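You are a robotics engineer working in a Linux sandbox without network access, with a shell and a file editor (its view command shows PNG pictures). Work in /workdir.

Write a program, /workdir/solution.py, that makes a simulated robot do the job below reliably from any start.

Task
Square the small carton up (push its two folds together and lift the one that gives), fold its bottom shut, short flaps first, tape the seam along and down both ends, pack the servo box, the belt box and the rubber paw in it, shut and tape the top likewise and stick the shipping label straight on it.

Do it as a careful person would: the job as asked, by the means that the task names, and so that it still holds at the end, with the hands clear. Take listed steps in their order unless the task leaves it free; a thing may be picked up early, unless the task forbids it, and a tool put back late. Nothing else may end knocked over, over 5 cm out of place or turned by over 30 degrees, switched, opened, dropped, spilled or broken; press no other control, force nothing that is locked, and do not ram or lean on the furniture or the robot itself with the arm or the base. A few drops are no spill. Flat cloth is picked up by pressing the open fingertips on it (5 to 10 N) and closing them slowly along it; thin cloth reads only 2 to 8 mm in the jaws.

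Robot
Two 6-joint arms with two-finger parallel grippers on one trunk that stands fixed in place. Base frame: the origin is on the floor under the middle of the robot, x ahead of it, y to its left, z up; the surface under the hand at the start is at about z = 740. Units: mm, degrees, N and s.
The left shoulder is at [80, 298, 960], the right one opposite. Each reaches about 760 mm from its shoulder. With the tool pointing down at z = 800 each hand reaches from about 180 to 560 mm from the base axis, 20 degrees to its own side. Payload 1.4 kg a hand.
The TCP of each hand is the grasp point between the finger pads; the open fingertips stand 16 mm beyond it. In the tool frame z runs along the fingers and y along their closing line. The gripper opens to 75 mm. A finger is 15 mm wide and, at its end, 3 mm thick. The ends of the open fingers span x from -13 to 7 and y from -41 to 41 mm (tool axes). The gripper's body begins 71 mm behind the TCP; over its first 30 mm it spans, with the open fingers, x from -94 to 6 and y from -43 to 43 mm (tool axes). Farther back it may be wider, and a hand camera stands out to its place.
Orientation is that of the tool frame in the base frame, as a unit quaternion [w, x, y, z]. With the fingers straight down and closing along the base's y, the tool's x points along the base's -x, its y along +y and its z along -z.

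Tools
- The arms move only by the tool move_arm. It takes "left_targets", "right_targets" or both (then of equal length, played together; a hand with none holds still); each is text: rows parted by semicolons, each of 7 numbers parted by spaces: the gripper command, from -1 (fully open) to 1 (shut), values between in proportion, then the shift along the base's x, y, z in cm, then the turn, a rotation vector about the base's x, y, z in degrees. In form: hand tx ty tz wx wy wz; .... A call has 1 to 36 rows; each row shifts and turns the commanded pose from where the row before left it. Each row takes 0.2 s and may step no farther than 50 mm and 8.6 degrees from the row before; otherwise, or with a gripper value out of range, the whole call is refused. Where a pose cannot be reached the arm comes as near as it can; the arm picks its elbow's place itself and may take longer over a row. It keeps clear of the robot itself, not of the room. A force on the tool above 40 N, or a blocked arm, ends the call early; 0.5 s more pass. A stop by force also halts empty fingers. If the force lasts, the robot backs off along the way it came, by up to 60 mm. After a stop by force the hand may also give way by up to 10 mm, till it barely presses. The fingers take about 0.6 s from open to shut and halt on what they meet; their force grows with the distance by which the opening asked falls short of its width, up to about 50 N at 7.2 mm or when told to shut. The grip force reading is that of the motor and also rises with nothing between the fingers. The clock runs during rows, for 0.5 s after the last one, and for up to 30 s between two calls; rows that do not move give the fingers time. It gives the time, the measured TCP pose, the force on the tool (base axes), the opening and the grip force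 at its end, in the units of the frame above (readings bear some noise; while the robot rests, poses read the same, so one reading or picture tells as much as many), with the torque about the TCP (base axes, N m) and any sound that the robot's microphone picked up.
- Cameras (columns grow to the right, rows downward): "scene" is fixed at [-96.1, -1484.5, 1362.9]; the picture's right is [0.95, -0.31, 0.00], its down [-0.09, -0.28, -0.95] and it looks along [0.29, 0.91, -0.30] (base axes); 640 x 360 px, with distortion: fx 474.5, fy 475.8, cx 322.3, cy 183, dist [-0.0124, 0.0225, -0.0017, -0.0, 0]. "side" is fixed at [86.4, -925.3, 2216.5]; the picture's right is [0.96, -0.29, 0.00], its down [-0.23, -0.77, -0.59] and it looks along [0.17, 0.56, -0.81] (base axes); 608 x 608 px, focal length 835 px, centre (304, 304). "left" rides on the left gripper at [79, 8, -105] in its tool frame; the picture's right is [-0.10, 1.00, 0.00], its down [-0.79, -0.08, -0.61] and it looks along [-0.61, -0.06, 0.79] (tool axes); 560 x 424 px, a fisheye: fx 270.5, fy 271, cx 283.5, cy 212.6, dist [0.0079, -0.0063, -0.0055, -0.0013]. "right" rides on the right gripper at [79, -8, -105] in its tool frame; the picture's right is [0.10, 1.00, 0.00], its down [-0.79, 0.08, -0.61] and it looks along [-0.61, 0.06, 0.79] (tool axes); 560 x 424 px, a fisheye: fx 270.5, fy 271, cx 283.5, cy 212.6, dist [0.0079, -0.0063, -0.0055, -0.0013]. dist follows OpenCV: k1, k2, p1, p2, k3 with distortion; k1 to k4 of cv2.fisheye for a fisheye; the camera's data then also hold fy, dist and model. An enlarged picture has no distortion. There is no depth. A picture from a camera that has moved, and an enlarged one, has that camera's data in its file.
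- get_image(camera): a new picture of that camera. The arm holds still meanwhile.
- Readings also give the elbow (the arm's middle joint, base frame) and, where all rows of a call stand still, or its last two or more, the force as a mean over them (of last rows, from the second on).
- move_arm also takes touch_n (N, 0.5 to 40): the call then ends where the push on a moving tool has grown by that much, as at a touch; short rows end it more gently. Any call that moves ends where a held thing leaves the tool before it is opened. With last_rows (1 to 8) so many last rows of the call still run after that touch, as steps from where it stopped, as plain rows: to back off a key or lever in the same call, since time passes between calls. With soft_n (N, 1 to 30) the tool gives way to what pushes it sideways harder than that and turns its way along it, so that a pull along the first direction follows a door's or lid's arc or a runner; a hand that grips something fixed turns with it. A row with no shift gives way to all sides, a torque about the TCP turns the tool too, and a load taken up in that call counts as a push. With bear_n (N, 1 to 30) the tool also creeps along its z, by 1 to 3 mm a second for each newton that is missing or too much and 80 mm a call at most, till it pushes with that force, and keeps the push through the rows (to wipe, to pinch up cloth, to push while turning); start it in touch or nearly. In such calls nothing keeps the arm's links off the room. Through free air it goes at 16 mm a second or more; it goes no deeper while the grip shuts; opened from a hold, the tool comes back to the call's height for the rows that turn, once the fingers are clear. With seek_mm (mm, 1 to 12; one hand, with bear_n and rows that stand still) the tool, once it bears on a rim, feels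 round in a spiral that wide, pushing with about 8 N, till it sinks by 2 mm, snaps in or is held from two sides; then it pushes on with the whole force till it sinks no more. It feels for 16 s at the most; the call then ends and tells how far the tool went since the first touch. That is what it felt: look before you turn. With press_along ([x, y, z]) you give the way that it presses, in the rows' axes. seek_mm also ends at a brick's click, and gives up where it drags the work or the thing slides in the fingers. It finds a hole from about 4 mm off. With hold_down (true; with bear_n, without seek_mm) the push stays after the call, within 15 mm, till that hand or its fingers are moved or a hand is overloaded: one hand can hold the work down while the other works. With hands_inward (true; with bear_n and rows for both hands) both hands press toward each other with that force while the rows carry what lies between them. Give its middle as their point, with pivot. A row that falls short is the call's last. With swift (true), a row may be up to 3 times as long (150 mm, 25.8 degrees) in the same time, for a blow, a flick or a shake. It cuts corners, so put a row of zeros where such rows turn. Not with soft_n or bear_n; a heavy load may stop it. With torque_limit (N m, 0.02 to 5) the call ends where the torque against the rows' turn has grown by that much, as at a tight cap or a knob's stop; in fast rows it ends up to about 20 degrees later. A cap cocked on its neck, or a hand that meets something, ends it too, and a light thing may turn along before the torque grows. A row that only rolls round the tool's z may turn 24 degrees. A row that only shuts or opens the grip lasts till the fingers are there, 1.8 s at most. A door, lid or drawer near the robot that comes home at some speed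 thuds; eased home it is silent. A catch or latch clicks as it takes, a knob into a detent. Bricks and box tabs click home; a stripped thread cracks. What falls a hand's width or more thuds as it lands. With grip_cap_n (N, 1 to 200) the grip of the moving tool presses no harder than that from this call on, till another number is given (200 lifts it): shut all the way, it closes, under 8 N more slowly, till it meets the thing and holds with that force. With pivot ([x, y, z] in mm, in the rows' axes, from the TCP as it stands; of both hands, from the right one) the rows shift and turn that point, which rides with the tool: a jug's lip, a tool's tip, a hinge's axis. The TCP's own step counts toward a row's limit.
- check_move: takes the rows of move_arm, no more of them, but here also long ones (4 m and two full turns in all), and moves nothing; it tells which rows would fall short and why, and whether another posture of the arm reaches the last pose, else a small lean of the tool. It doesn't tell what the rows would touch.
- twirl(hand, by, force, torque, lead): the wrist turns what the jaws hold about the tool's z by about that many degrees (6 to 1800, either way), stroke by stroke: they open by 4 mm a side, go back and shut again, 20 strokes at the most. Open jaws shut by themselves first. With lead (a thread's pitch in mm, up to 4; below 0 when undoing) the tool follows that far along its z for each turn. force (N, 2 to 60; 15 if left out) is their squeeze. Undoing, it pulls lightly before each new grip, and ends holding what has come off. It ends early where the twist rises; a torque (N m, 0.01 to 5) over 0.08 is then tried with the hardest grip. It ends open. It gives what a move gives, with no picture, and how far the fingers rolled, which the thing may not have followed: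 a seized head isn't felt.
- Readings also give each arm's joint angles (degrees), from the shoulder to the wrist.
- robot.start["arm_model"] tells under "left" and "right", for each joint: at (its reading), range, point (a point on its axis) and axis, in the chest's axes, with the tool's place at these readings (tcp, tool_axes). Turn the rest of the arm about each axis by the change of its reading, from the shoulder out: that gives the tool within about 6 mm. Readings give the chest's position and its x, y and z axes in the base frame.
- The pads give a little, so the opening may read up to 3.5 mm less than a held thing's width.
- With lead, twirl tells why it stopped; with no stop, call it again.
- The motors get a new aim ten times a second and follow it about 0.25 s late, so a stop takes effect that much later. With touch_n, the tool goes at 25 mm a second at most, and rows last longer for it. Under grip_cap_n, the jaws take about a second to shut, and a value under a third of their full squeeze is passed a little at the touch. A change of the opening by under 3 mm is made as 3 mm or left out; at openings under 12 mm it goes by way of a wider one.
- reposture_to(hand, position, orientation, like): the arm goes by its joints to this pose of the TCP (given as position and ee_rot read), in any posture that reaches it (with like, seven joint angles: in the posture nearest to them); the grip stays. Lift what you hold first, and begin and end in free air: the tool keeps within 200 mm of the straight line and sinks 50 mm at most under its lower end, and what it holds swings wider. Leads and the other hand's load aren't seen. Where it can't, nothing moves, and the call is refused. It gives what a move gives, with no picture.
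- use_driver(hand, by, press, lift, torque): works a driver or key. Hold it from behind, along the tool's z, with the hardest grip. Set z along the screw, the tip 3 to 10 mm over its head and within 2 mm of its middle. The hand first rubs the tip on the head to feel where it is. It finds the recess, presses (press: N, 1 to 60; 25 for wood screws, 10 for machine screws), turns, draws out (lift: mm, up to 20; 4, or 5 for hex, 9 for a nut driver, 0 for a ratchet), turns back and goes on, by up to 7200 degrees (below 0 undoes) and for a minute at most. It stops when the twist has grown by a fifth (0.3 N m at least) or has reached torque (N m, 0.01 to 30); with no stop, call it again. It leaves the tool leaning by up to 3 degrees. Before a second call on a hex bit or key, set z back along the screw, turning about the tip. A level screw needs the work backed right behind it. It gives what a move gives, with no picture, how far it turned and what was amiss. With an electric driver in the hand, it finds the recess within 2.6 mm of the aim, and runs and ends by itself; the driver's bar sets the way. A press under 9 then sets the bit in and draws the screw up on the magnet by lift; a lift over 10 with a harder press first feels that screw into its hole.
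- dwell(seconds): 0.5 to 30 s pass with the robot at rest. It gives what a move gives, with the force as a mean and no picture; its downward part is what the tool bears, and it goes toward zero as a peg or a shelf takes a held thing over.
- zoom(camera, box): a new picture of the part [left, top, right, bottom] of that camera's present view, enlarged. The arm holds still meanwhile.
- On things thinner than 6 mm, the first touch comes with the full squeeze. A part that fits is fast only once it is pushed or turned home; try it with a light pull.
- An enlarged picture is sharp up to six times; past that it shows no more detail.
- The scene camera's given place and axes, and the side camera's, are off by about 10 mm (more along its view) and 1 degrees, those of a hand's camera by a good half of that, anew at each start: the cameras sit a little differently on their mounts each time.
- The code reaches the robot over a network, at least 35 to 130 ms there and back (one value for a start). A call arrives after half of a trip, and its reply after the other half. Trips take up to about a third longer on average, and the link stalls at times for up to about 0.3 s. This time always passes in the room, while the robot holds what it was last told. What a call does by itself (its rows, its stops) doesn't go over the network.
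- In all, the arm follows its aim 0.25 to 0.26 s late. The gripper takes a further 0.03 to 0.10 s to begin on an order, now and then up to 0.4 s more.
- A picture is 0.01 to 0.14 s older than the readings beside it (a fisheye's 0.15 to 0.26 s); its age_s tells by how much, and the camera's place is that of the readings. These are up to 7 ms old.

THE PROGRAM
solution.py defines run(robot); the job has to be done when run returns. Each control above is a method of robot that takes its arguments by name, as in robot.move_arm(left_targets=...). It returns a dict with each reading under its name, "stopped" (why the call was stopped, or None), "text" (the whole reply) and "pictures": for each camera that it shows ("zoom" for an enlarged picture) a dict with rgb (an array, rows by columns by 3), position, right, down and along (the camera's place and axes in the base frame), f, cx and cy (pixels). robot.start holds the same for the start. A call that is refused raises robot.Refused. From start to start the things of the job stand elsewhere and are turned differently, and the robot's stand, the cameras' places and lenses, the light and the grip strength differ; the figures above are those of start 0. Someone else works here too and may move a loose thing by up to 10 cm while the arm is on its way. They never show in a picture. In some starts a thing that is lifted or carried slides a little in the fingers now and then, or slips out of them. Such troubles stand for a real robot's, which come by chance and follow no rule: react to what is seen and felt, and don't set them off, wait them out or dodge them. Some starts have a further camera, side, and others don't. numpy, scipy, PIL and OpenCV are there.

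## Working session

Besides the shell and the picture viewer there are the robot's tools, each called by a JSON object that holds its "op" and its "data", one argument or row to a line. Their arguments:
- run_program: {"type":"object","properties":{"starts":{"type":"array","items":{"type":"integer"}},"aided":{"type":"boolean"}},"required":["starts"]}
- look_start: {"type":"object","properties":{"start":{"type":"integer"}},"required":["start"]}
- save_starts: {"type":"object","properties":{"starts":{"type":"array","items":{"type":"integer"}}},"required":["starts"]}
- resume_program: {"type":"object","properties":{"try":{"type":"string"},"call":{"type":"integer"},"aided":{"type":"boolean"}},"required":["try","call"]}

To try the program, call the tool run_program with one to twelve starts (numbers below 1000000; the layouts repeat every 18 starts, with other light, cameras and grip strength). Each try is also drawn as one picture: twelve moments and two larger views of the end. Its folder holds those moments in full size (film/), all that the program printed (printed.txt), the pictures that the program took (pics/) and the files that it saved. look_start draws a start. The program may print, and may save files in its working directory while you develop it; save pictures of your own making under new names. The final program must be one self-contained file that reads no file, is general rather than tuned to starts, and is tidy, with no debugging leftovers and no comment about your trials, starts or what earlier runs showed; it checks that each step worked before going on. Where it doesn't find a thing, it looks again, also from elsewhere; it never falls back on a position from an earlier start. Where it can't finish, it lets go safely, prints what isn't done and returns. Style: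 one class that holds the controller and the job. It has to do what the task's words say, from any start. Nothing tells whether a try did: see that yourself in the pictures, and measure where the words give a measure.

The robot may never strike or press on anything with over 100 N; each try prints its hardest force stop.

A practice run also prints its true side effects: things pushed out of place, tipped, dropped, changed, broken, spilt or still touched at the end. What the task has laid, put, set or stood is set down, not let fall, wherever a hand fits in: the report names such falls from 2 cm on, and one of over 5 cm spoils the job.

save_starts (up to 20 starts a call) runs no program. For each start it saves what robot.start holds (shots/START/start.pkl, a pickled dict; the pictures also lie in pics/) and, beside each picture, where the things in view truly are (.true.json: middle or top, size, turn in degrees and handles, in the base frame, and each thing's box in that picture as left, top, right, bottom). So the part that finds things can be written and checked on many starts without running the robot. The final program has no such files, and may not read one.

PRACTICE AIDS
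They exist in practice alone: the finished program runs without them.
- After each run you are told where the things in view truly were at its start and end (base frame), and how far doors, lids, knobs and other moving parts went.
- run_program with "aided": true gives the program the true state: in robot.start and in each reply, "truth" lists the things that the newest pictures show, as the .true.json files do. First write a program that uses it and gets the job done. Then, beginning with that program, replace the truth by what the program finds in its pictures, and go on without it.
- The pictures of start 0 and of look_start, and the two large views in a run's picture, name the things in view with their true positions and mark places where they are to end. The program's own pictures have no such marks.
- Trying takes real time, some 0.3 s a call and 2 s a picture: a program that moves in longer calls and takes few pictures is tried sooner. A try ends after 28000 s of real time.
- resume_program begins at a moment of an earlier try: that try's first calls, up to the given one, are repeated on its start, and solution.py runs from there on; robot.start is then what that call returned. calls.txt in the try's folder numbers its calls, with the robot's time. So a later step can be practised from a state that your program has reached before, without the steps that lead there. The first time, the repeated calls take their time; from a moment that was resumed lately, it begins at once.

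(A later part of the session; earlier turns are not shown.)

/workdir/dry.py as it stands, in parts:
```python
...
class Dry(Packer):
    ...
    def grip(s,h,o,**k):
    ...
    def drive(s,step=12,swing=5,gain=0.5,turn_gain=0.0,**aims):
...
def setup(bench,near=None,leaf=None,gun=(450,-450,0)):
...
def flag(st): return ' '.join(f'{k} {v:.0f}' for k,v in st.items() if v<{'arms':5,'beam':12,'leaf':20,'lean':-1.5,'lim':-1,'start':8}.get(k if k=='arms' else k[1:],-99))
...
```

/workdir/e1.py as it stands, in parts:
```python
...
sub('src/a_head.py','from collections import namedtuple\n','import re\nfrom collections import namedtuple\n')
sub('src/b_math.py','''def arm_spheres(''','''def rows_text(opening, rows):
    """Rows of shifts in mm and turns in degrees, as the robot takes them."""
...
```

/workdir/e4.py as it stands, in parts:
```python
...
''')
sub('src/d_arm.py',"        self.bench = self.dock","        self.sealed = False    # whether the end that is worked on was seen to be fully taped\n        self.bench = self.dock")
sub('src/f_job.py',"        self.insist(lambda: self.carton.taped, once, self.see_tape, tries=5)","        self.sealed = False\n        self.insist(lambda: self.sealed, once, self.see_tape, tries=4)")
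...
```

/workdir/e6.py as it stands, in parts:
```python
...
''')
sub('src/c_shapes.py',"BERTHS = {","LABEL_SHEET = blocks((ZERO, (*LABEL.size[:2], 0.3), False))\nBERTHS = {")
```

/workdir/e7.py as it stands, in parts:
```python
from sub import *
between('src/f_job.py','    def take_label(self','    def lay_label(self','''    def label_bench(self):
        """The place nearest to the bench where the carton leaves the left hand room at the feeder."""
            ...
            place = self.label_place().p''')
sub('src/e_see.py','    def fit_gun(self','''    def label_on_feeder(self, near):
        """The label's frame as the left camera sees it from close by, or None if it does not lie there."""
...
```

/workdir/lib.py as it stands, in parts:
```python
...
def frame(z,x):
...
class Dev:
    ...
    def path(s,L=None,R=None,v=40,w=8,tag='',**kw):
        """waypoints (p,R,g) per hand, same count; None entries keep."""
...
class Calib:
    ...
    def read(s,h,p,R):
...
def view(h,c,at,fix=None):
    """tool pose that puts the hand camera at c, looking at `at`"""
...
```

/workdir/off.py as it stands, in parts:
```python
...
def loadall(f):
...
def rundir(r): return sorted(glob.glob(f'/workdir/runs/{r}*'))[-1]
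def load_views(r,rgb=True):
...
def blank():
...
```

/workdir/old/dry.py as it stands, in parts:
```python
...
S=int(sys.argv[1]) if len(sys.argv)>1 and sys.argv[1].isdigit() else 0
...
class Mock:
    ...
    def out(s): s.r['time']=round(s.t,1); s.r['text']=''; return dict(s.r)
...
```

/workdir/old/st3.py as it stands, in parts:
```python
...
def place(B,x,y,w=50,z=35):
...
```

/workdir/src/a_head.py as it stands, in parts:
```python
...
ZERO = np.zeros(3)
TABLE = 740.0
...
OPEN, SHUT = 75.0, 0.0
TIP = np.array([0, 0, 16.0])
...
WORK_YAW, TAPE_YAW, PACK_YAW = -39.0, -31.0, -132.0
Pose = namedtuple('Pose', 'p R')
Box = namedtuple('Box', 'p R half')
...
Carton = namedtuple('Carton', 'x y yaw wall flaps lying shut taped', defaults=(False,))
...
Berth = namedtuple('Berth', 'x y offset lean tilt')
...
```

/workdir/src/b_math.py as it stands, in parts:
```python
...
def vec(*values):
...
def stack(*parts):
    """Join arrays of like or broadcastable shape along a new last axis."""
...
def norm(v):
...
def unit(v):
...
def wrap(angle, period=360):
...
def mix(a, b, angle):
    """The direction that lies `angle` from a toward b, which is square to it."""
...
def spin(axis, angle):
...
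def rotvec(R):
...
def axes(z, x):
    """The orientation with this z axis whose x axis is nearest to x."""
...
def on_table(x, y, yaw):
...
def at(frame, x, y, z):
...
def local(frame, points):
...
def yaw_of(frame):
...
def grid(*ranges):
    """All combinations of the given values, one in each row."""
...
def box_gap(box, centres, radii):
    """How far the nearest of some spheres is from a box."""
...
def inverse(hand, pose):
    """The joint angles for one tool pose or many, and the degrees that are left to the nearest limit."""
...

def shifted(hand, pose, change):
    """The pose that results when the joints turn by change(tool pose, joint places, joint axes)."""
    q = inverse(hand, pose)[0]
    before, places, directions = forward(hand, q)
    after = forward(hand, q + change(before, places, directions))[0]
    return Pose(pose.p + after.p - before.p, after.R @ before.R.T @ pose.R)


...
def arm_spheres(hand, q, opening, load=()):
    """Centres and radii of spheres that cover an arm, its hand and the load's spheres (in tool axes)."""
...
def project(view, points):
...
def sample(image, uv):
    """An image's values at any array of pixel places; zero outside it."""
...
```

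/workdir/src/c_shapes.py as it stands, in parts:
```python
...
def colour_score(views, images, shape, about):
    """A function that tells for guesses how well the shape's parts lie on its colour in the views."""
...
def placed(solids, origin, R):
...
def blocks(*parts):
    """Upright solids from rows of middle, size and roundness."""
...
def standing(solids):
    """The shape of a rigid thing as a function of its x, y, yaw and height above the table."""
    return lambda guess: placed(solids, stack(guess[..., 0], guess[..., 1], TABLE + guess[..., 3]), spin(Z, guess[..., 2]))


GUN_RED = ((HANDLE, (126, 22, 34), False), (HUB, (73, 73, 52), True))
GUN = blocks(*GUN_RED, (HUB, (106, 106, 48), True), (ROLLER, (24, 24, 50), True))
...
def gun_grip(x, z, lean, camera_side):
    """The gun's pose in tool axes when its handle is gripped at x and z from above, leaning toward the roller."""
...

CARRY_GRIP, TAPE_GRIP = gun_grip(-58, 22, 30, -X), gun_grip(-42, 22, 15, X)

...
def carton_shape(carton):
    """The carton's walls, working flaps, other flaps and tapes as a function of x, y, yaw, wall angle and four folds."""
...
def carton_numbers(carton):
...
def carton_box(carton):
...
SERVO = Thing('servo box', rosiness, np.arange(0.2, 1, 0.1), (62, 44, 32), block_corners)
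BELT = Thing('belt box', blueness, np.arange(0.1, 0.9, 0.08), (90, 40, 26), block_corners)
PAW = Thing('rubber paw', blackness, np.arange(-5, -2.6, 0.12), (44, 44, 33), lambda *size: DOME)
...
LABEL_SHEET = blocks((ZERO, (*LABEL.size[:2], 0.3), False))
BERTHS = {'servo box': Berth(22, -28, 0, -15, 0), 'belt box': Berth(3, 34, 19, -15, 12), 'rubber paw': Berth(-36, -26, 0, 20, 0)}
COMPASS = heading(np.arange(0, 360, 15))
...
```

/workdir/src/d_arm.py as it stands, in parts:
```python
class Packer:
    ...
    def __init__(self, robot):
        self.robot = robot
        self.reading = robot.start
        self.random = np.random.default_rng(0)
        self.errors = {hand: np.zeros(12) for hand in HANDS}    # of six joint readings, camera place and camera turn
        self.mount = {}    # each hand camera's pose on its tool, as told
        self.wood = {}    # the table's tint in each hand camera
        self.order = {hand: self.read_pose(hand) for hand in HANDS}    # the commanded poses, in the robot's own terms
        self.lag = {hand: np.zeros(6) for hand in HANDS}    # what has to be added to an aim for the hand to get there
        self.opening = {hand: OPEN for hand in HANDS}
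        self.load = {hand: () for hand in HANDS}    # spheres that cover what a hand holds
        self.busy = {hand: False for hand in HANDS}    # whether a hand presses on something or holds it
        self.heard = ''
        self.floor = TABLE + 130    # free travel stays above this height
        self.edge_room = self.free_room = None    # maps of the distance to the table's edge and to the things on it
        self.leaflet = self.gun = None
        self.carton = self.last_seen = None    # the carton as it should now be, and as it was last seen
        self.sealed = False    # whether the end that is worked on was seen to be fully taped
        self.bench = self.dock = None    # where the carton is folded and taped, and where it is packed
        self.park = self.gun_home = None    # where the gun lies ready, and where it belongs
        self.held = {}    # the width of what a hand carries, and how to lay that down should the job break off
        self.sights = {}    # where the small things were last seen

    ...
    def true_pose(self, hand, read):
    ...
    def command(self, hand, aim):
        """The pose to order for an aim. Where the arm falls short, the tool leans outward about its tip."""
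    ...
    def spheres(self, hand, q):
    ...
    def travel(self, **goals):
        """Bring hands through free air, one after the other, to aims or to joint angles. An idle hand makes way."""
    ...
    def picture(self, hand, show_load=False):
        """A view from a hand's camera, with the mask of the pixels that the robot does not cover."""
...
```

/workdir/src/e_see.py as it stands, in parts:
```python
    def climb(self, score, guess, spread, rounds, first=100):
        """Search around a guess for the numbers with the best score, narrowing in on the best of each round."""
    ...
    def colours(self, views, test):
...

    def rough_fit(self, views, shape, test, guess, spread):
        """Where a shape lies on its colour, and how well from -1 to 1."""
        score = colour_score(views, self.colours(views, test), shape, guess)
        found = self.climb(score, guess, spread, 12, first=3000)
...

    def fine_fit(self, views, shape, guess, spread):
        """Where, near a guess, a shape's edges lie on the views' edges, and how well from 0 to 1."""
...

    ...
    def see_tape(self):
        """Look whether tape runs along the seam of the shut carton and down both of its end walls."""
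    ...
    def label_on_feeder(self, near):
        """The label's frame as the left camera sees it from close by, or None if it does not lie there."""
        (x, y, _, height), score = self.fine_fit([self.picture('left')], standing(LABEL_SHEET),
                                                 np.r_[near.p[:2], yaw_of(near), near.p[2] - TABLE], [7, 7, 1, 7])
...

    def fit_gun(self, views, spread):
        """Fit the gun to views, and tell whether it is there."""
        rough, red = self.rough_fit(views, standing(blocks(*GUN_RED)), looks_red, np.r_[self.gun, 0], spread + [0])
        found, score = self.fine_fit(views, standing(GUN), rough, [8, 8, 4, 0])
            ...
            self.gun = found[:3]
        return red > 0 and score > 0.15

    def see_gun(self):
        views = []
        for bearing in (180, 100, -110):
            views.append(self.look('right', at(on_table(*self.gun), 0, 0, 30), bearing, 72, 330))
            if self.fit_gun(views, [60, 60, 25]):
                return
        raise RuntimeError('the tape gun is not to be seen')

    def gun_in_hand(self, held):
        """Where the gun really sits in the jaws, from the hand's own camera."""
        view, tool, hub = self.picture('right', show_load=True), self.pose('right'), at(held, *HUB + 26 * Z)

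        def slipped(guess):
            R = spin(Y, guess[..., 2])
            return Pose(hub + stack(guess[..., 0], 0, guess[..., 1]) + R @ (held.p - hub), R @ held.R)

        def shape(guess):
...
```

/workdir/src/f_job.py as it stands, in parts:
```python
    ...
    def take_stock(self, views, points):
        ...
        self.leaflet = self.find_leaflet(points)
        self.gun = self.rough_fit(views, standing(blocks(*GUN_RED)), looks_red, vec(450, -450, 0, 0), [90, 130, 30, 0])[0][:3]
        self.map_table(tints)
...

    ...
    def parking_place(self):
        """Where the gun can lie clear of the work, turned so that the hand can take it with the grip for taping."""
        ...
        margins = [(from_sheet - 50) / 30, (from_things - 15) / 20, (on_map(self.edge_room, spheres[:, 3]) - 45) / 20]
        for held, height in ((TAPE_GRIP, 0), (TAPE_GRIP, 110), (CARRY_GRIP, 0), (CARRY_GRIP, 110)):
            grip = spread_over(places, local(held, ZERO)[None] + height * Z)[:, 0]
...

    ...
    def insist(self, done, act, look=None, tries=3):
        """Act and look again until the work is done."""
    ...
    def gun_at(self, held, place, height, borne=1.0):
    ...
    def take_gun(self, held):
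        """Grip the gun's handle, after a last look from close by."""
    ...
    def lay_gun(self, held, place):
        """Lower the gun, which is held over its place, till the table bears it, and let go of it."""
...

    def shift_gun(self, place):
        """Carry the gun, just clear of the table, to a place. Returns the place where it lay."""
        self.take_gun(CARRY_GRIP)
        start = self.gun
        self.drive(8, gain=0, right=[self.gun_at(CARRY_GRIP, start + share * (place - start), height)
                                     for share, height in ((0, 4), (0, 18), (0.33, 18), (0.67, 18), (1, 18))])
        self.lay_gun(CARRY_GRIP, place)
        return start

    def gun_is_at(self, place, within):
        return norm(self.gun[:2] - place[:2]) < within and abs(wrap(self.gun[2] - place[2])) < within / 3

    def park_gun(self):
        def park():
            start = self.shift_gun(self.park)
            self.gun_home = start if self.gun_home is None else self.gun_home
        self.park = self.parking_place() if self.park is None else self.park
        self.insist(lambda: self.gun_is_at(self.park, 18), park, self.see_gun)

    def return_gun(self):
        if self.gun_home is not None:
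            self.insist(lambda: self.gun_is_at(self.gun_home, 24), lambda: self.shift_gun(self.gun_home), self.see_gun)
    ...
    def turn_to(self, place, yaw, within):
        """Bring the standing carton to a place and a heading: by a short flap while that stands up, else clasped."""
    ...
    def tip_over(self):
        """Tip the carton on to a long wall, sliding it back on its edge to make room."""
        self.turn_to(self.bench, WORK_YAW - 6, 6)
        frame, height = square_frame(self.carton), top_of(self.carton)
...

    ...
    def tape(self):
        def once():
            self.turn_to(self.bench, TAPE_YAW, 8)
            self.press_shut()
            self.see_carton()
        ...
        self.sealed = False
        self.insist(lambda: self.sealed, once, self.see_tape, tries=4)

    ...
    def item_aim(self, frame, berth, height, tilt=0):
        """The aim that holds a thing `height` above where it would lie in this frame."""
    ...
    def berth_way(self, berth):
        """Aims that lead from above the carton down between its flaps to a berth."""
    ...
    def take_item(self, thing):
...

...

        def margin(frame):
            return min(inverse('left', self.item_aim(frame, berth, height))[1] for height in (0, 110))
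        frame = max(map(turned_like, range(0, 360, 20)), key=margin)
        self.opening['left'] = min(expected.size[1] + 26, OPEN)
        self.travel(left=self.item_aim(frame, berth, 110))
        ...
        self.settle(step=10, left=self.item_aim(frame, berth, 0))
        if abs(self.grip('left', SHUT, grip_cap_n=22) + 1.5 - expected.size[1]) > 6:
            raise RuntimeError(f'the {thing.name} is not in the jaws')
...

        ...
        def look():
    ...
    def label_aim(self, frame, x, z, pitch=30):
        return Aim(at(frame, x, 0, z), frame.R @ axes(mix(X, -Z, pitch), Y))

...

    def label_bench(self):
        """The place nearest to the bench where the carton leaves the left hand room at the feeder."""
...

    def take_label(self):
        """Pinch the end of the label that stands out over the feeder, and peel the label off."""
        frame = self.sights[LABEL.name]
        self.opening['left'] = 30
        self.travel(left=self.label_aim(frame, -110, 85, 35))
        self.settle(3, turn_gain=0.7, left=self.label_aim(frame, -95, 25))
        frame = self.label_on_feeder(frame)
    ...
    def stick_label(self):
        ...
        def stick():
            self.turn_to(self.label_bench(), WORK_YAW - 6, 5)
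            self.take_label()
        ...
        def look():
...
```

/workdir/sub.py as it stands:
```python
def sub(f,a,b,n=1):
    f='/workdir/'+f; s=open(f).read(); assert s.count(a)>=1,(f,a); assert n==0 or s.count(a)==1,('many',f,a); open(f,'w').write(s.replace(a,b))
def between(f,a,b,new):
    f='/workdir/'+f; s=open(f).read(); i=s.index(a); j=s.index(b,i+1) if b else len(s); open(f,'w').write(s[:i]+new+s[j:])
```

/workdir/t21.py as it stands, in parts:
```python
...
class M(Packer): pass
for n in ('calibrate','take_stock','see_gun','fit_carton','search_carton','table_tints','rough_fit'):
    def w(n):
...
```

```bash
cd /workdir; python3 - <<'EOF'
exec(open('/workdir/off.py').read())
for r in ('071_start33','071_start25','070_start24','070_start28','070_start31','070_start35'):
    st=loadall(rundir(r)+'/state_2.pk')[0]; sg=st['sights']['label']; out=[]
    for v in load_views(r):
        if v.tag=='close':
            f=lambda ys: np.median(sample(v.tint[...,0].copy(),project(v,at(sg,*grid(np.linspace(0,45,6),ys,0).T))))
            out.append(round(float(f((-25,0,25))-f((46,52))),2))
    print(r,*out)
def aim(frame,x,z,pitch,skew): return Pose(*(lambda R:(at(frame,x,0,z)-R@TIP,R))(frame.R@axes(mix(X,-Z,pitch),Y)@spin(Y,skew)))
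def worst(frame,skew,pts): return min(inverse('left',aim(frame,x,z,p,skew))[1] for x,z,p in pts)
P=blank(); box=carton_box(Carton(425,-70,-45,90,np.full(4,90.),False,True,True))
sk=range(-40,41,10); print('skew',*sk)
for lab in ((590,345,-27),(601,333,-24),(630,310,0),(657,262,-30),(680,250,-32),(559,215,26),(549,205,28),(586,211,18),(577,178,-5),(532,199,-23),(507,179,0)):
    F=Pose(vec(lab[0],lab[1],815),spin(Z,lab[2]))
    print(lab,*[f"{worst(F,s,((-110,85,35),(-95,25,30),(-43,0,30),(-133,95,30))):.0f}/{min(box_gap(box,*arm_spheres('left',inverse('left',aim(F,x,0,30,s))[0],30)) for x in (-75,-43)):.0f}" for s in sk])
for yaw in (-31,-45,-55):
    F=on_table(425,-70,yaw); F=Pose(at(F,0,-28,102),F.R)
    print('lay',yaw,*[f"{worst(F,s,((-17,105,30),(-17,70,30),(-42,7,22),(-110,90,22))):.0f}" for s in sk])
EOF
```

```text
071_start33 1.0 0.98 0.96 0.0
071_start25 0.93 0.93 0.98 0.92
070_start24 0.99 1.01 0.99
070_start28 0.87 0.88 0.86
070_start31 0.88 0.87 0.88
070_start35 1.0 0.97 0.98
skew -40 -30 -20 -10 0 10 20 30 40
(590, 345, -27) -62/332 -61/317 -41/296 -22/274 -8/253 1/233 6/216 10/202 12/172
(601, 333, -24) -61/321 -49/300 -27/279 -11/257 -0/236 6/217 11/201 14/180 16/150
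(630, 310, 0) 13/231 20/210 24/190 28/171 30/156 33/141 36/113 39/90 30/76
(657, 262, -30) -61/286 -36/265 -17/243 -5/222 3/203 8/186 12/170 15/140 16/113
(680, 250, -32) -61/291 -36/269 -17/248 -5/227 3/208 8/192 11/172 14/142 15/115
(559, 215, 26) 20/51 27/30 35/11 41/2 33/5 28/9 26/6 1/-6 -103/-26
(549, 205, 28) 20/39 29/17 37/-3 37/-12 31/-9 28/-2 18/-0 -9/-11 -146/-34
(586, 211, 18) 21/69 26/49 32/32 40/21 41/21 33/20 27/15 24/5 -5/-11
(577, 178, -5) 22/113 20/91 20/70 22/50 27/31 33/14 40/7 30/-3 22/-11
(532, 199, -23) -31/171 -8/160 5/140 13/118 11/97 10/75 12/56 16/40 22/31
(507, 179, 0) 5/110 6/91 9/71 14/50 21/29 29/8 30/-9 24/-19 21/-23
lay -31 19 20 23 27 34 38 28 20 15
lay -45 21 20 18 19 22 26 32 32 22
lay -55 1 13 19 18 17 19 23 28 33
```

```bash
cd /workdir; cat > e8.py <<'EOF'
from sub import *
between('src/f_job.py','    def label_bench(self','    def take_label(self','''    def choose_slant(self, frame):
        """Choose how slantwise to take the label, so that the arm keeps off its limits and off the carton."""
        merits = {}
        for self.slant in range(-35, 21, 5):
            aims = [self.label_aim(frame, x, z) for x, z in ((-133, 95), (-75, 0), (-43, 0))]
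            q, margins = zip(*[inverse('left', Pose(aim.p - aim.R @ TIP, aim.R)) for aim in aims])
            room = box_gap(carton_box(self.carton), *self.spheres('left', np.array(q))).min()
            merits[self.slant] = min(*margins, 10) + min(room, 30) / 2 - abs(self.slant) / 8
        self.slant = max(merits, key=merits.get)

''')
sub('src/f_job.py',"frame.R @ axes(mix(X, -Z, pitch), Y))","frame.R @ axes(mix(X, -Z, pitch), Y) @ spin(Y, self.slant))")
sub('src/f_job.py',"""        self.opening['left'] = 30
        self.travel(left=self.label_aim(frame, -110""","""        self.opening['left'] = 30
        self.choose_slant(frame)
        self.travel(left=self.label_aim(frame, -110""")
sub('src/f_job.py',"self.turn_to(self.label_bench(), WORK_YAW - 6, 5)","self.turn_to(self.bench, WORK_YAW - 6, 6)")
sub('src/d_arm.py',"        self.sights = {}","        self.slant = 0    # how far the fingers that hold the label point aside of its length\n        self.sights = {}")
between('src/e_see.py','        (x, y, _, height), score = self.fine_fit([self.picture','    def fit_gun(self','''        view = self.picture('left')
        (x, y, _, height), score = self.fine_fit([view], standing(LABEL_SHEET),
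                                                 np.r_[near.p[:2], yaw_of(near), near.p[2] - TABLE], [7, 7, 1, 7])
        frame = Pose(vec(x, y, TABLE + height), near.R)
        on_it, beside = (np.median(sample(view.tint, project(view, at(frame, *grid((0, 15, 30, 45), across, 0).T)))[:, 0])
                         for across in ((-25, 0, 25), (46, 52)))
        return frame if score > 0.35 and on_it > beside + 0.4 else None

''')
EOF
python3 e8.py; cat > g3.py <<'EOF'
from g1 import *
def trial(b,lab):
    P=setup(b,near=250,leaf=640); P.carton=Carton(*b,-31,90,np.full(4,90.),False,True,True); P.world['label']=lab; P.stats={}; P.trace=[]
    try: P.stick_label()
    except RuntimeError as e: return 'FAIL '+str(e)
    return f"slant {P.slant} arms {P.stats['arms']:.0f} lbeam {P.stats['lbeam']:.0f} "+flag(P.stats)
for b,lab in (((425,-70),(559,215,26)),((425,-70),(549,205,28)),((425,-70),(586,211,18)),((425,-70),(577,178,-5)),((430,-70),(657,262,-30)),((425,-100),(532,199,-23)),((425,-70),(601,333,-24)),((425,-70),(590,345,-27)),((425,-70),(507,179,0))): print(b,lab,trial(b,lab))
EOF
python3 g3.py
```

```text
(425, -70) (559, 215, 26) slant -30 arms 4 lbeam 65 arms 4 rlean -4
(425, -70) (549, 205, 28) slant -35 arms 4 lbeam 65 arms 4 rlean -4
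(425, -70) (586, 211, 18) slant -20 arms 3 lbeam 60 arms 3 rlean -4
(425, -70) (577, 178, -5) slant 0 arms 3 lbeam 44 arms 3 rlean -4
(430, -70) (657, 262, -30) slant 15 arms 4 lbeam 33 arms 4 rlean -4
(425, -100) (532, 199, -23) slant 0 arms 3 lbeam 44 arms 3 rlean -4
(425, -70) (601, 333, -24) slant 20 arms 4 lbeam 26 arms 4 rlean -4
(425, -70) (590, 345, -27) slant 20 arms 4 lbeam 26 arms 4 rlean -4
(425, -70) (507, 179, 0) slant -5 arms 3 lbeam 47 arms 3 rlean -4
```

```bash
cd /workdir; python3 - <<'EOF'
exec(open('/workdir/off.py').read())
G=[(l,s) for s in (-1,1) for l in (-25,-10,10,30,45)]
def m(g,place,h):
    held=gun_grip(-58,22,g[0],g[1]*X); F=on_table(*place); return inverse('right',Pose(at(F,*local(held,ZERO))+h*Z,F.R@held.R.T))[1]
print(G)
for pl in ((553,-609,108),(530,-400,-19),(396,-587,30),(300,-630,30),(450,-300,90),(450,-300,150),(450,-300,-150),(450,-300,-90),(520,-520,-90),(520,-520,180),(330,-450,0),(330,-450,90),(560,-250,60),(560,-250,140)):
    print(pl,*[f'{m(g,pl,0):.0f}/{m(g,pl,70):.0f}/{m(g,pl,110):.0f}' if m(g,pl,0)>-10 else '-' for g in G])
EOF
grep -n "^34[0-9] \|^33[5-9] " runs/068_start28/moves.txt | cut -c1-120; python3 - <<'EOF'
exec(open('/workdir/off.py').read())
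for c in loadall(rundir('068_start28')+'/calls.pk'):
    if 342<=c['n']<=346: r=c['reply']; print(c['n'],r['time'],r['right_position'],r['right_width'],r['right_wrist_force'],len(c['args'].get('right_targets','').split(';')),r.get('heard'))
EOF
```

```text
[(-25, -1), (-10, -1), (10, -1), (30, -1), (45, -1), (-25, 1), (-10, 1), (10, 1), (30, 1), (45, 1)]
(553, -609, 108) - - - - - - - - - -
(530, -400, -19) - 18/6/-3 54/42/35 58/62/66 42/45/49 - - - - -
(396, -587, 30) 25/15/8 35/24/16 42/32/24 35/35/28 29/29/28 11/11/11 18/18/18 26/26/26 33/33/29 39/35/29
(300, -630, 30) 42/31/24 36/33/25 28/28/25 19/19/19 9/9/9 26/26/24 32/32/25 40/31/24 35/25/18 25/17/11
(450, -300, 90) 36/36/30 30/30/29 22/22/22 12/12/12 1/1/1 32/32/29 38/36/28 43/31/23 32/21/15 18/10/4
(450, -300, 150) - - - - - 68/60/52 47/37/29 4/-10/-49 - -
(450, -300, -150) - - - - - 70/62/54 51/39/32 14/4/-7 - -
(450, -300, -90) 37/37/34 30/30/30 21/21/21 10/10/10 -1/-1/-1 33/33/33 39/39/32 47/35/27 36/25/19 24/15/9
(520, -520, -90) - 18/10/0 37/26/18 45/37/30 41/41/36 2/2/-3 9/9/9 16/16/16 22/22/22 26/26/26
(520, -520, 180) - - - - - 23/16/8 - - - -
(330, -450, 0) 34/22/15 51/37/28 40/46/45 24/30/36 15/20/25 - - - -4/-4/-4 -0/-0/-0
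(330, -450, 90) 7/7/7 2/2/2 -7/-7/-7 - - 53/57/49 61/47/38 42/30/22 20/11/4 1/-7/-13
(560, -250, 60) - -4/-36/-73 31/25/17 49/43/35 46/46/46 -7/-7/-35 0/0/0 7/7/7 11/11/11 12/12/12
(560, -250, 140) - - - - - 17/8/-5 - - - -
179:335 run_tape | r at 324 -7 886 miss -2 2 -3 lag 8 -1 -3 -1 -1 0 F -3 4 -2 w 21.7 
180:336 run_tape | r at 324 -7 862 miss -2 2 0 lag 8 -1 -3 -1 -1 0 F -4 3 -1 w 21.7 rip
181:337 run_tape | r at 324 -4 861 miss -3 -1 1 lag 7 -2 -2 -1 -0 -0 F -2 4 -6 w 21.7 
182:338 run_tape | r at 324 -5 863 miss -2 0 -0 lag 7 -3 -2 -0 -0 -0 F -3 3 -6 w 21.7 
183:339 run_tape | r at 323 -4 863 miss -2 -1 -1 lag 6 -4 -2 -0 -0 -0 F -2 2 -6 w 21.7 snap
184:340 run_tape | r at 306 7 868 miss -1 1 -3 lag 6 -4 -2 -0 -0 -0 F -1 -3 -5 w 21.7 
185:341 withdraw | l at 402 27 996 miss 2 -0 2 lag 0 0 0 0 0 0 F -3 1 -2 w 0.0 
186:343 run_tape | r at 300 13 958 miss -0 -1 2 lag 6 -4 -2 -0 -0 -0 F 0 -2 -7 w 21.7 
342 736.7 [261.3, 54.9, 1026.8] 21.7 [-0.3, -2.4, -5.0] 1 None
343 738.9 [256.7, 62.5, 1116.6] 21.7 [0.5, -2.2, -6.6] 8 None
344 746.8 [496.2, -481.8, 1018.1] 21.7 [-2.3, 1.4, -4.0] 36 None
345 748.5 [433.3, -561.2, 971.4] 0.0 [-1.4, 2.2, -0.1] 16 thud
346 749.5 [433.4, -560.8, 971.4] 0.0 [0.5, -0.5, -0.3] 1 None
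```

```bash
cd /workdir; cat > e9.py <<'EOF'
from sub import *
sub('src/c_shapes.py',"CARRY_GRIP, TAPE_GRIP = gun_grip(-58, 22, 30, -X), gun_grip(-42, 22, 15, X)",
"TAPE_GRIP = gun_grip(-42, 22, 15, X)\nCARRY_GRIPS = [gun_grip(-58, 22, lean, side) for lean, side in ((30, -X), (10, -X), (15, X), (-10, X), (-25, X))]")
sub('src/f_job.py',"(CARRY_GRIP, 0), (CARRY_GRIP, 110)","(CARRY_GRIPS[0], 0), (CARRY_GRIPS[0], 110)")
between('src/f_job.py','    def shift_gun(self','    def gun_is_at','''    def shift_gun(self, place):
        """Carry the gun, just clear of the table, toward a place as far as the best grip allows."""
        def course(start):
            return start + np.linspace(0, 1, 9)[:, None] * np.r_[place[:2] - start[:2], wrap(place[2] - start[2])]

        def reach(held):
            margins = [[margin_of('right', self.gun_at(held, row, height)) for height in (0, 70)] for row in course(self.gun)]
            return np.cumprod(np.min(margins, 1) > 3).sum()
        held = max(CARRY_GRIPS, key=reach)
        count = reach(held)
        if count < 2:
            raise RuntimeError('the tape gun lies out of reach')
        self.take_gun(held)
        rows = course(self.gun)[:count]
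        self.gun_home = self.gun if self.gun_home is None else self.gun_home
        self.drive(8, gain=0, right=[self.gun_at(held, self.gun, 4), *[self.gun_at(held, row, 18) for row in rows]])
        self.lay_gun(held, rows[-1])

''')
between('src/f_job.py','    def park_gun(self','    # ----','''    def park_gun(self):
        self.park = self.parking_place() if self.park is None else self.park
        self.insist(lambda: self.gun_is_at(self.park, 18), lambda: self.shift_gun(self.park), self.see_gun, tries=5)

    def return_gun(self):
        home = self.park if self.gun_home is None else self.gun_home
        self.insist(lambda: self.gun_is_at(home, 24), lambda: self.shift_gun(home), self.see_gun, tries=5)

''')
sub('src/b_math.py','def shifted(hand','''def margin_of(hand, aim):
    return inverse(hand, Pose(aim.p - aim.R @ aim.tip, aim.R))[1]


def shifted(hand''')
between('src/e_see.py','    def see_gun(self','    def gun_in_hand','''    def see_gun(self):
        """Look for the gun where it should be, and else all over the right side of the table."""
        for lost in (False, True):
            if lost:
                views = [self.look('right', vec(430, y, TABLE), 180, 70, 400) for y in (-560, -340, -120)]
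                self.gun = self.find_red(views, vec(450, -400, 0), [110, 170, 120])[0]
            views = []
            for bearing in (180, 100, -110):
                views.append(self.look('right', at(on_table(*self.gun), 0, 0, 30), bearing, 72, 330))
                if self.fit_gun(views, [60, 60, 25]):
                    return
        raise RuntimeError('the tape gun is not to be seen')

''')
between('src/e_see.py','    def rough_fit(self','    def fine_fit','''    def find_red(self, views, guess, spread):
        """The x, y and yaw at which the gun's red parts lie best on red, and how well from -1 to 1."""
        score = colour_score(views, self.colours(views, looks_red), standing(blocks(*GUN_RED)), guess)
        found = self.climb(score, guess, spread, 12, first=3000)
        return found, score(found[None])[0]

''')
between('src/e_see.py','        rough, red = self.rough_fit','        return red > 0','''        rough, red = self.find_red(views, self.gun, spread)
        found, score = self.fine_fit(views, standing(GUN), rough, [8, 8, 4])
        if red > 0 and score > 0.15:
            self.gun = found
''')
sub('src/f_job.py',"self.gun = self.rough_fit(views, standing(blocks(*GUN_RED)), looks_red, vec(450, -450, 0, 0), [90, 130, 30, 0])[0][:3]","self.gun = self.find_red(views, vec(450, -450, 0), [90, 130, 30])[0]")
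sub('src/c_shapes.py','''    """The shape of a rigid thing as a function of its x, y, yaw and height above the table."""
    return lambda guess: placed(solids, stack(guess[..., 0], guess[..., 1], TABLE + guess[..., 3]), spin(Z, guess[..., 2]))''','''    """The shape of a rigid thing as a function of its x, y, yaw and, if given, its height above the table."""
    return lambda guess: placed(solids, stack(guess[..., 0], guess[..., 1], TABLE + guess[..., 3:].sum(-1)),
                                spin(Z, guess[..., 2]))''')
sub('src/f_job.py',"""        def once():
            self.turn_to""","""        def once():
            self.park_gun()
            self.turn_to""")
sub('src/f_job.py',"self.insist(lambda: self.sealed, once, self.see_tape, tries=4)","self.insist(lambda: self.sealed, once, lambda: (self.see_gun(), self.see_tape()), tries=4)")
# I
sub('src/f_job.py',"min(expected.size[1] + 26, OPEN)","thing.size[1] + 26")
sub('src/f_job.py',"        if abs(self.grip('left', SHUT, grip_cap_n=22) + 1.5 - expected.size[1]) > 6:","        if np.abs(self.grip('left', SHUT, grip_cap_n=22) + 1.5 - vec(*thing.size[1:])).min() > 6:")
sub('src/f_job.py',"min(inverse('left', self.item_aim(frame, berth, height))[1] for height in (0, 110))","min(margin_of('left', self.item_aim(frame, berth, height)) for height in (0, 110))")
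sub('t21.py',"'rough_fit'","'find_red'")
EOF
python3 e9.py; grep -n "rough_fit\|CARRY_GRIP\b" src/*.py *.py | grep -v "^e[0-9]\|^solution" | cut -c1-120; python3 dry.py all "[(425,-70)]"; cat > g4.py <<'EOF'
from g1 import *
def gaps(dock,yaw,berth,thing,flap=-5):
    P=G; P.carton=c=Carton(*dock,yaw,90,np.r_[0,0,flap,flap],False,True); S=carton_shape(c)(carton_numbers(c)); out=[]; lim=99; lean=0
    for a in P.berth_way(berth)[1:]:
        try: pose=P.command('left',a)
        except RuntimeError: return None
        lean=max(lean,norm(rotvec(P.true_pose('left',pose).R@a.R.T))); q=inverse('left',P.true_pose('left',pose))[0]; C,r=arm_spheres('left',q,thing.size[1]+13)
        g=np.array([[box_gap(Box(p,unit(h.T).T,norm(h.T)),C[[i]],r[[i]]) for i in range(len(r))] for p,h in zip(S.centres[:8],S.halves[:8])]); out.append(g)
    g=np.min(out,0); f=lambda s: f'{g[:,s].min():.0f}@{np.unravel_index(g[:,s].argmin(),g[:,s].shape)[0]}'
    return f'fing {f(slice(0,10))} body {f(slice(10,19))} wr {f(slice(19,20))} cam {f(slice(20,23))} arm {f(slice(23,99))} lean {lean:.0f}'
G=setup((425,-70))
if __name__=='__main__':
  for dock,yaw in (((385,-50),-132),((385,-50),-125),((385,-50),-140),((370,-40),-132),((410,-70),-132)):
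    print(dock,yaw,*[f"\n   {t.name[:5]} {gaps(dock,yaw,BERTHS[t.name],t)}" for t in (SERVO,BELT,PAW)])
EOF
python3 g4.py
```

```text
t10.py:9:        held=TAPE_GRIP if 'tape the' in v.tag else CARRY_GRIP
[425. -70.] 4:rlean -4 | 5:rlean -4 | 6:rlean -14 | 9:rlean -6 | 12:llean -6 | 14:rlean -4 | 18:arms 3
(385, -50) -132 
   servo fing -13@2 body -5@2 wr 16@6 cam 17@5 arm 8@4 lean 0 
   belt  fing -6@3 body 3@3 wr 24@4 cam 17@5 arm -1@7 lean 0 
   rubbe fing -11@2 body -2@6 wr 20@6 cam 10@5 arm 25@6 lean 0
(385, -50) -125 
   servo fing -13@2 body -5@2 wr 16@6 cam 17@5 arm 10@4 lean 0 
   belt  fing -6@3 body 3@3 wr 24@4 cam 17@5 arm -0@7 lean 0 
   rubbe fing -11@2 body -2@6 wr 20@6 cam 10@5 arm 25@6 lean 0
(385, -50) -140 
   servo fing -13@2 body -5@2 wr 16@6 cam 17@5 arm 1@4 lean 0 
   belt  fing -6@3 body 3@3 wr 24@4 cam 17@5 arm -1@7 lean 0 
   rubbe fing -11@2 body -2@6 wr 20@6 cam 10@5 arm 25@6 lean 0
(370, -40) -132 
   servo fing -13@2 body -5@2 wr 16@6 cam 17@5 arm 8@4 lean 0 
   belt  fing -6@3 body 3@3 wr 24@4 cam 17@5 arm -1@7 lean 0 
   rubbe fing -11@2 body -2@6 wr 20@6 cam 10@5 arm 25@6 lean 0
(410, -70) -132 
   servo fing -13@2 body -5@2 wr 16@6 cam 17@5 arm 8@4 lean 0 
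   belt  fing -6@3 body 3@3 wr 24@4 cam 17@5 arm -1@7 lean 2 
   rubbe fing -11@2 body -2@6 wr 20@6 cam 10@5 arm 25@6 lean 2
```

```bash
cd /workdir; python3 - <<'EOF'
from g4 import *
import itertools
for y,lean,tilt in ((34,-15,12),(34,-15,16),(34,-15,20),(30,-15,14),(34,-8,14),(34,-20,14),(34,-25,12),(34,-22,17)):
    print(y,lean,tilt,gaps((385,-50),-132,Berth(3,y,19,lean,tilt),BELT,0))
print()
for y,lean,tilt in ((-28,-15,0),(-28,-15,-5),(-25,-15,-6),(-28,-10,-6)):
    print(y,lean,tilt,gaps((385,-50),-132,Berth(22,y,0,lean,tilt),SERVO,0))
EOF
for r in 24 25 27 28 31; do python3 c.py 068_start$r | grep -i "lean" | cut -c1-100 | awk '{print $2,$3,$4,$(NF-8),$(NF-7),$(NF-6),$(NF-1)}' | tr '\n' ';' | cut -c1-400; echo; done
```

```text
34 -15 12 fing -6@7 body 3@7 wr 24@4 cam 17@5 arm -7@7 lean 0
34 -15 16 fing -2@7 body 7@7 wr 24@4 cam 17@5 arm 3@7 lean 0
34 -15 20 fing 0@7 body 12@7 wr 24@4 cam 17@5 arm 9@4 lean 0
30 -15 14 fing -0@7 body 9@7 wr 24@4 cam 17@5 arm 2@7 lean 0
34 -8 14 fing -4@7 body 8@7 wr 35@7 cam 1@5 arm 4@7 lean 0
34 -20 14 fing -5@7 body 3@7 wr 15@4 cam 28@5 arm -6@7 lean 0
34 -25 12 fing -7@7 body -1@7 wr 7@4 cam 40@5 arm -20@4 lean 0
34 -22 17 fing -2@7 body 5@7 wr 12@4 cam 33@5 arm -12@4 lean 0

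-28 -15 0 fing -13@2 body -5@2 wr 13@6 cam 17@5 arm 8@4 lean 0
-28 -15 -5 fing -8@2 body 0@2 wr 22@6 cam 17@5 arm 7@4 lean 0
-25 -15 -6 fing -4@2 body 5@2 wr 24@4 cam 17@5 arm 2@7 lean 0
-28 -10 -6 fing -7@2 body 2@6 wr 25@6 cam 6@5 arm 5@7 lean 0


558 pack the left forearm leant 5;


425 pack the left forearm leant 6;426 pack the left forearm leant 6;427 pack the left forearm leant 6;452 pack the left forearm leant 6;453 pack the left forearm leant 5;478 pack the left forearm leant 6;479 pack the left forearm leant 6;480 pack the left forearm leant 4;
```

```bash
cd /workdir; python3 - <<'EOF'
from sub import *
sub('src/c_shapes.py',"Berth(3, 34, 19, -15, 12)","Berth(3, 33, 19, -12, 15)")
sub('t10.py',"CARRY_GRIP","CARRY_GRIPS[0]")
EOF
python3 dry.py all "[(425,-70)]"; python3 t21.py 070_start25 7 2>&1 | tail -2 | cut -c1-100; python3 mk.py; cat > s.py <<'EOF'
"""s.py RUN : one summary per start"""
exec(open('/workdir/off.py').read())
for d in sorted(glob.glob(f'/workdir/runs/{sys.argv[1]}*')):
    N=open(d+'/notes.txt').read().split('\n') if os.path.exists(d+'/notes.txt') else []
    print('==',os.path.basename(d),[l for l in N if l.startswith('end call')], 'tapes',[l.split()[-1][0] for l in N if 'tape seen' in l])
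    for l in N:
        if 'TROUBLE' in l: print('   ',l[:190])
    P=open(d+'/printed.txt').read().strip().split('\n'); print('   ',P[-1][:130])
    if os.path.exists(d+'/calls.pk'):
        L=[(c['n'],c['tag'][:10],re.findall(r'the (\w)\w+ (\w+) leant on [^,]*, up to (\d+)',c['reply'].get('text',''))) for c in loadall(d+'/calls.pk')]; L=[f"{n}:{t}:{''.join(m[0][0]+m[0][1][:2]+m[0][2])}" for n,t,m in L if m]
        if L: print('    leant',*L[:8],len(L))
EOF
```

```text
[425. -70.] 4:rlean -4 | 5:rlean -4 | 6:rlean -14 | 9:rlean -6 | 12:llean -6 | 14:rlean -4 | 18:arms 3
fit_carton peak MB 444 cpu 26.6
Carton(x=np.float64(491.78397065890266), y=np.float64(-94.21104327826292), yaw=np.float64(-81.106507
```

{"op": "run_program", "data": {
  "starts": [32,33,34,35,18,23,20,22,25,28,29,31],
  "aided": true
}}

```text
start 32: the program ran to its end; ended at 1679 s after 816 calls; force stops 0; side effects: none; picture: runs/072_start32/film.png
truly, at the start (base frame, mm): small carton middle [509.0, -70.0, 742.0], turned -68.0 degrees; servo box middle [378.0, 270.0, 764.0], turned -83.0 degrees; small carton inside top [470.0, -86.0, 818.0], turned -68.0 degrees; belt box middle [464.0, 225.0, 761.0], turned -88.0 degrees; rubber paw middle [388.0, 167.0, 764.0], turned 94.0 degrees; shipping label middle [567.0, 206.0, 815.0], turned -92.0 degrees; order board middle [420.0, 221.0, 744.0], turned -86.0 degrees; small carton left bottom flap middle [419.0, -69.0, 748.0], turned to 0.0 degrees (shut 90.0, open 0.0); small carton front bottom flap middle [429.0, -102.0, 742.0], turned to 0.0 degrees (shut 90.0, open 0.0); label feeder middle [593.0, 205.0, 777.0], turned -92.0 degrees; small carton left wall middle [495.0, -37.0, 748.0], turned to 2.0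 degrees (shut 90.0, open 0.0); small carton back bottom flap middle [485.0, -241.0, 751.0], turned to 0.0 degrees (shut 90.0, open 0.0); small carton left top flap middle [571.0, -6.0, 748.0], turned to 0.0 degrees (shut 90.0, open 0.0); small carton right bottom flap middle [502.0, -272.0, 744.0], turned to -0.0 degrees (shut 90.0, open 0.0); small carton front top flap middle [588.0, -37.0, 742.0], turned to 0.0 degrees (shut 90.0, open 0.0); small carton back wall middle [565.0, -208.0, 751.0], turned to 178.0 degrees (shut 90.0, open 0.0)
truly, at the end (base frame, mm): small carton middle [495.0, -15.0, 790.0], turned -49.0 degrees; servo box middle [431.0, -100.0, 762.0], turned -47.0 degrees; small carton inside top [437.0, -66.0, 748.0], turned -49.0 degrees; belt box middle [476.0, -40.0, 760.0], turned 132.0 degrees; rubber paw middle [393.0, -55.0, 764.0], turned -73.0 degrees; shipping label middle [417.0, -87.0, 840.0], turned -138.0 degrees; small carton left top flap middle [392.0, -12.0, 828.0], turned to 98.9 degrees (shut 90.0, open 0.0); small carton front top flap middle [466.0, -41.0, 838.0], turned to 90.1 degrees (shut 90.0, open 0.0); small carton back top flap middle [413.0, -96.0, 838.0], turned to 90.3 degrees (shut 90.0, open 0.0); small carton left wall middle [366.0, 16.0, 790.0], turned to 87.4 degrees (shut 90.0, open 0.0); small carton right top flap middle [487.0, -125.0, 828.0], turned to 98.5 degrees (shut 90.0, open 0.0); small carton back wall middle [384.0, -122.0, 790.0], turned to 92.6 degrees (shut 90.0, open 0.0); small carton left bottom flap middle [392.0, -12.0, 745.0], turned to 89.7 degrees (shut 90.0, open 0.0); small carton front bottom flap middle [466.0, -41.0, 742.0], turned to 90.0 degrees (shut 90.0, open 0.0);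 small carton back bottom flap middle [413.0, -96.0, 742.0], turned to 90.0 degrees (shut 90.0, open 0.0); small carton right wall middle [513.0, -153.0, 790.0], turned to 87.4 degrees (shut 90.0, open 0.0)
truly, parts that move: small carton left bottom flap turns from 90 (shut) to 0 (open) degrees: 0 at the start, 0 to 169.4 on the way, 89.7 at the end; small carton front bottom flap turns from 90 (shut) to 0 (open) degrees: 0 at the start, -20 to 90.6 on the way, 90 at the end; small carton left wall turns from 90 (shut) to 0 (open) degrees: 2 at the start, 2 to 135 on the way, 87.4 at the end; small carton back bottom flap turns from 90 (shut) to 0 (open) degrees: 0 at the start, -14.6 to 90.1 on the way, 90 at the end; small carton left top flap turns from 90 (shut) to 0 (open) degrees: 0 at the start, 0 to 168.9 on the way, 98.9 at the end; small carton right bottom flap turns from 90 (shut) to 0 (open) degrees: -0 at the start, -2.7 to 170.4 on the way, 89.7 at the end; small carton front top flap turns from 90 (shut) to 0 (open) degrees: 0 at the start, -15.7 to 90.3 on the way, 90.1 at the end; small carton back wall turns from 90 (shut) to 0 (open) degrees: 178 at the start, 45 to 178 on the way, 92.6 at the end
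The carton is packed, taped and labelled.

start 33: the program ran to its end; ended at 1781 s after 868 calls; force stops 0; side effects: none; picture: runs/072_start33/film.png
truly, at the start (base frame, mm): small carton middle [447.0, -85.0, 742.0], turned -97.0 degrees; servo box middle [377.0, 294.0, 764.0], turned -86.0 degrees; small carton inside top [406.0, -80.0, 818.0], turned -97.0 degrees; belt box middle [460.0, 244.0, 761.0], turned -91.0 degrees; rubber paw middle [381.0, 190.0, 764.0], turned 91.0 degrees; shipping label middle [586.0, 211.0, 815.0], turned -72.0 degrees; small carton left bottom flap middle [370.0, -40.0, 748.0], turned to 0.0 degrees (shut 90.0, open 0.0); small carton front bottom flap middle [362.0, -75.0, 742.0], turned to 0.0 degrees (shut 90.0, open 0.0); order board middle [416.0, 243.0, 744.0], turned -89.0 degrees; small carton left wall middle [452.0, -51.0, 748.0], turned to 2.0 degrees (shut 90.0, open 0.0); small carton back bottom flap middle [343.0, -223.0, 751.0], turned to 0.0 degrees (shut 90.0, open 0.0); small carton right bottom flap middle [342.0, -259.0, 744.0], turned to -0.0 degrees (shut 90.0, open 0.0); small carton back wall middle [429.0, -234.0, 751.0], turned to 178.0 degrees (shut 90.0, open 0.0); small carton left top flap middle [534.0, -61.0, 748.0], turned to 0.0 degrees (shut 90.0, open 0.0); small carton front top flap middle [533.0, -96.0, 742.0], turned to 0.0 degrees (shut 90.0, open 0.0); small carton right wall middle [424.0, -269.0, 744.0], turned to 2.0 degrees (shut 90.0, open 0.0)
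truly, at the end (base frame, mm): small carton middle [482.0, -12.0, 790.0], turned -48.0 degrees; servo box middle [418.0, -99.0, 762.0], turned -49.0 degrees; small carton inside top [425.0, -64.0, 748.0], turned -48.0 degrees; belt box middle [455.0, -44.0, 760.0], turned -49.0 degrees; rubber paw middle [378.0, -56.0, 764.0], turned -75.0 degrees; shipping label middle [401.0, -84.0, 840.0], turned -136.0 degrees; small carton front top flap middle [454.0, -38.0, 838.0], turned to 90.3 degrees (shut 90.0, open 0.0); small carton left top flap middle [378.0, -10.0, 828.0], turned to 98.8 degrees (shut 90.0, open 0.0); small carton back top flap middle [401.0, -95.0, 838.0], turned to 90.3 degrees (shut 90.0, open 0.0); small carton right top flap middle [476.0, -122.0, 829.0], turned to 97.8 degrees (shut 90.0, open 0.0); small carton left wall middle [352.0, 16.0, 790.0], turned to 87.4 degrees (shut 90.0, open 0.0); small carton back wall middle [373.0, -120.0, 790.0], turned to 92.6 degrees (shut 90.0, open 0.0); small carton left bottom flap middle [379.0, -11.0, 745.0], turned to 89.7 degrees (shut 90.0, open 0.0); small carton right wall middle [503.0, -149.0, 790.0], turned to 87.4 degrees (shut 90.0, open 0.0); small carton front bottom flap middle [454.0, -38.0, 742.0], turned to 90.0 degrees (shut 90.0, open 0.0); small carton back bottom flap middle [401.0, -95.0, 742.0], turned to 90.0 degrees (shut 90.0, open 0.0)
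truly, parts that move: small carton left bottom flap turns from 90 (shut) to 0 (open) degrees: 0 at the start, 0 to 169.2 on the way, 89.7 at the end; small carton front bottom flap turns from 90 (shut) to 0 (open) degrees: 0 at the start, -19.1 to 90.6 on the way, 90 at the end; small carton left wall turns from 90 (shut) to 0 (open) degrees: 2 at the start, 2 to 135 on the way, 87.4 at the end; small carton back bottom flap turns from 90 (shut) to 0 (open) degrees: 0 at the start, -11.2 to 90.4 on the way, 90 at the end; small carton right bottom flap turns from 90 (shut) to 0 (open) degrees: -0 at the start, -0.8 to 170 on the way, 89.7 at the end; small carton back wall turns from 90 (shut) to 0 (open) degrees: 178 at the start, 45 to 178 on the way, 92.6 at the end; small carton left top flap turns from 90 (shut) to 0 (open) degrees: 0 at the start, 0 to 168.2 on the way, 98.8 at the end; small carton front top flap turns from 90 (shut) to 0 (open) degrees: 0 at the start, -15.2 to 90.4 on the way, 90.3 at the end
The carton is packed, taped and labelled.

start 34: the program ran to its end; ended at 1777 s after 876 calls; force stops 0; side effects: none; picture: runs/072_start34/film.png
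truly, at the start (base frame, mm): servo box middle [294.0, 316.0, 764.0], turned 7.0 degrees; small carton inside top [391.0, 26.0, 818.0], turned -89.0 degrees; belt box middle [340.0, 402.0, 761.0], turned 2.0 degrees; rubber paw middle [397.0, 326.0, 764.0], turned -176.0 degrees; shipping label middle [507.0, 309.0, 815.0], turned -87.0 degrees; order board middle [343.0, 358.0, 744.0], turned 4.0 degrees; small carton front bottom flap middle [347.0, 25.0, 742.0], turned to 0.0 degrees (shut 90.0, open 0.0); small carton left bottom flap middle [350.0, 60.0, 748.0], turned to 0.0 degrees (shut 90.0, open 0.0); small carton back bottom flap middle [350.0, -125.0, 751.0], turned to 0.0 degrees (shut 90.0, open 0.0); small carton right bottom flap middle [355.0, -160.0, 744.0], turned to -0.0 degrees (shut 90.0, open 0.0); small carton left wall middle [432.0, 62.0, 748.0], turned to 2.0 degrees (shut 90.0, open 0.0); small carton back wall middle [437.0, -123.0, 751.0], turned to 178.0 degrees (shut 90.0, open 0.0); small carton right wall middle [438.0, -158.0, 744.0], turned to 2.0 degrees (shut 90.0, open 0.0); label feeder middle [533.0, 310.0, 777.0], turned -87.0 degrees; small carton left top flap middle [514.0, 64.0, 748.0], turned to 0.0 degrees (shut 90.0, open 0.0); small carton front top flap middle [519.0, 29.0, 742.0], turned to 0.0 degrees (shut 90.0, open 0.0)
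truly, at the end (base frame, mm): small carton middle [471.0, -25.0, 790.0], turned -47.0 degrees; servo box middle [405.0, -109.0, 762.0], turned 133.0 degrees; small carton inside top [415.0, -77.0, 748.0], turned -47.0 degrees; belt box middle [441.0, -56.0, 760.0], turned 133.0 degrees; shipping label middle [403.0, -102.0, 840.0], turned -137.0 degrees; small carton left top flap middle [368.0, -24.0, 828.0], turned to 99.1 degrees (shut 90.0, open 0.0); small carton front top flap middle [443.0, -51.0, 838.0], turned to 90.5 degrees (shut 90.0, open 0.0); small carton back top flap middle [391.0, -108.0, 838.0], turned to 90.4 degrees (shut 90.0, open 0.0); small carton left wall middle [341.0, 3.0, 790.0], turned to 87.4 degrees (shut 90.0, open 0.0); small carton right top flap middle [466.0, -135.0, 829.0], turned to 98.2 degrees (shut 90.0, open 0.0); small carton back wall middle [363.0, -134.0, 790.0], turned to 92.6 degrees (shut 90.0, open 0.0); small carton left bottom flap middle [368.0, -24.0, 745.0], turned to 89.7 degrees (shut 90.0, open 0.0); small carton front bottom flap middle [443.0, -51.0, 742.0], turned to 90.0 degrees (shut 90.0, open 0.0); small carton right wall middle [493.0, -162.0, 790.0], turned to 87.4 degrees (shut 90.0, open 0.0); small carton back bottom flap middle [391.0, -108.0, 742.0], turned to 90.0 degrees (shut 90.0, open 0.0); small carton right bottom flap middle [466.0, -135.0, 745.0], turned to 89.7 degrees (shut 90.0, open 0.0)
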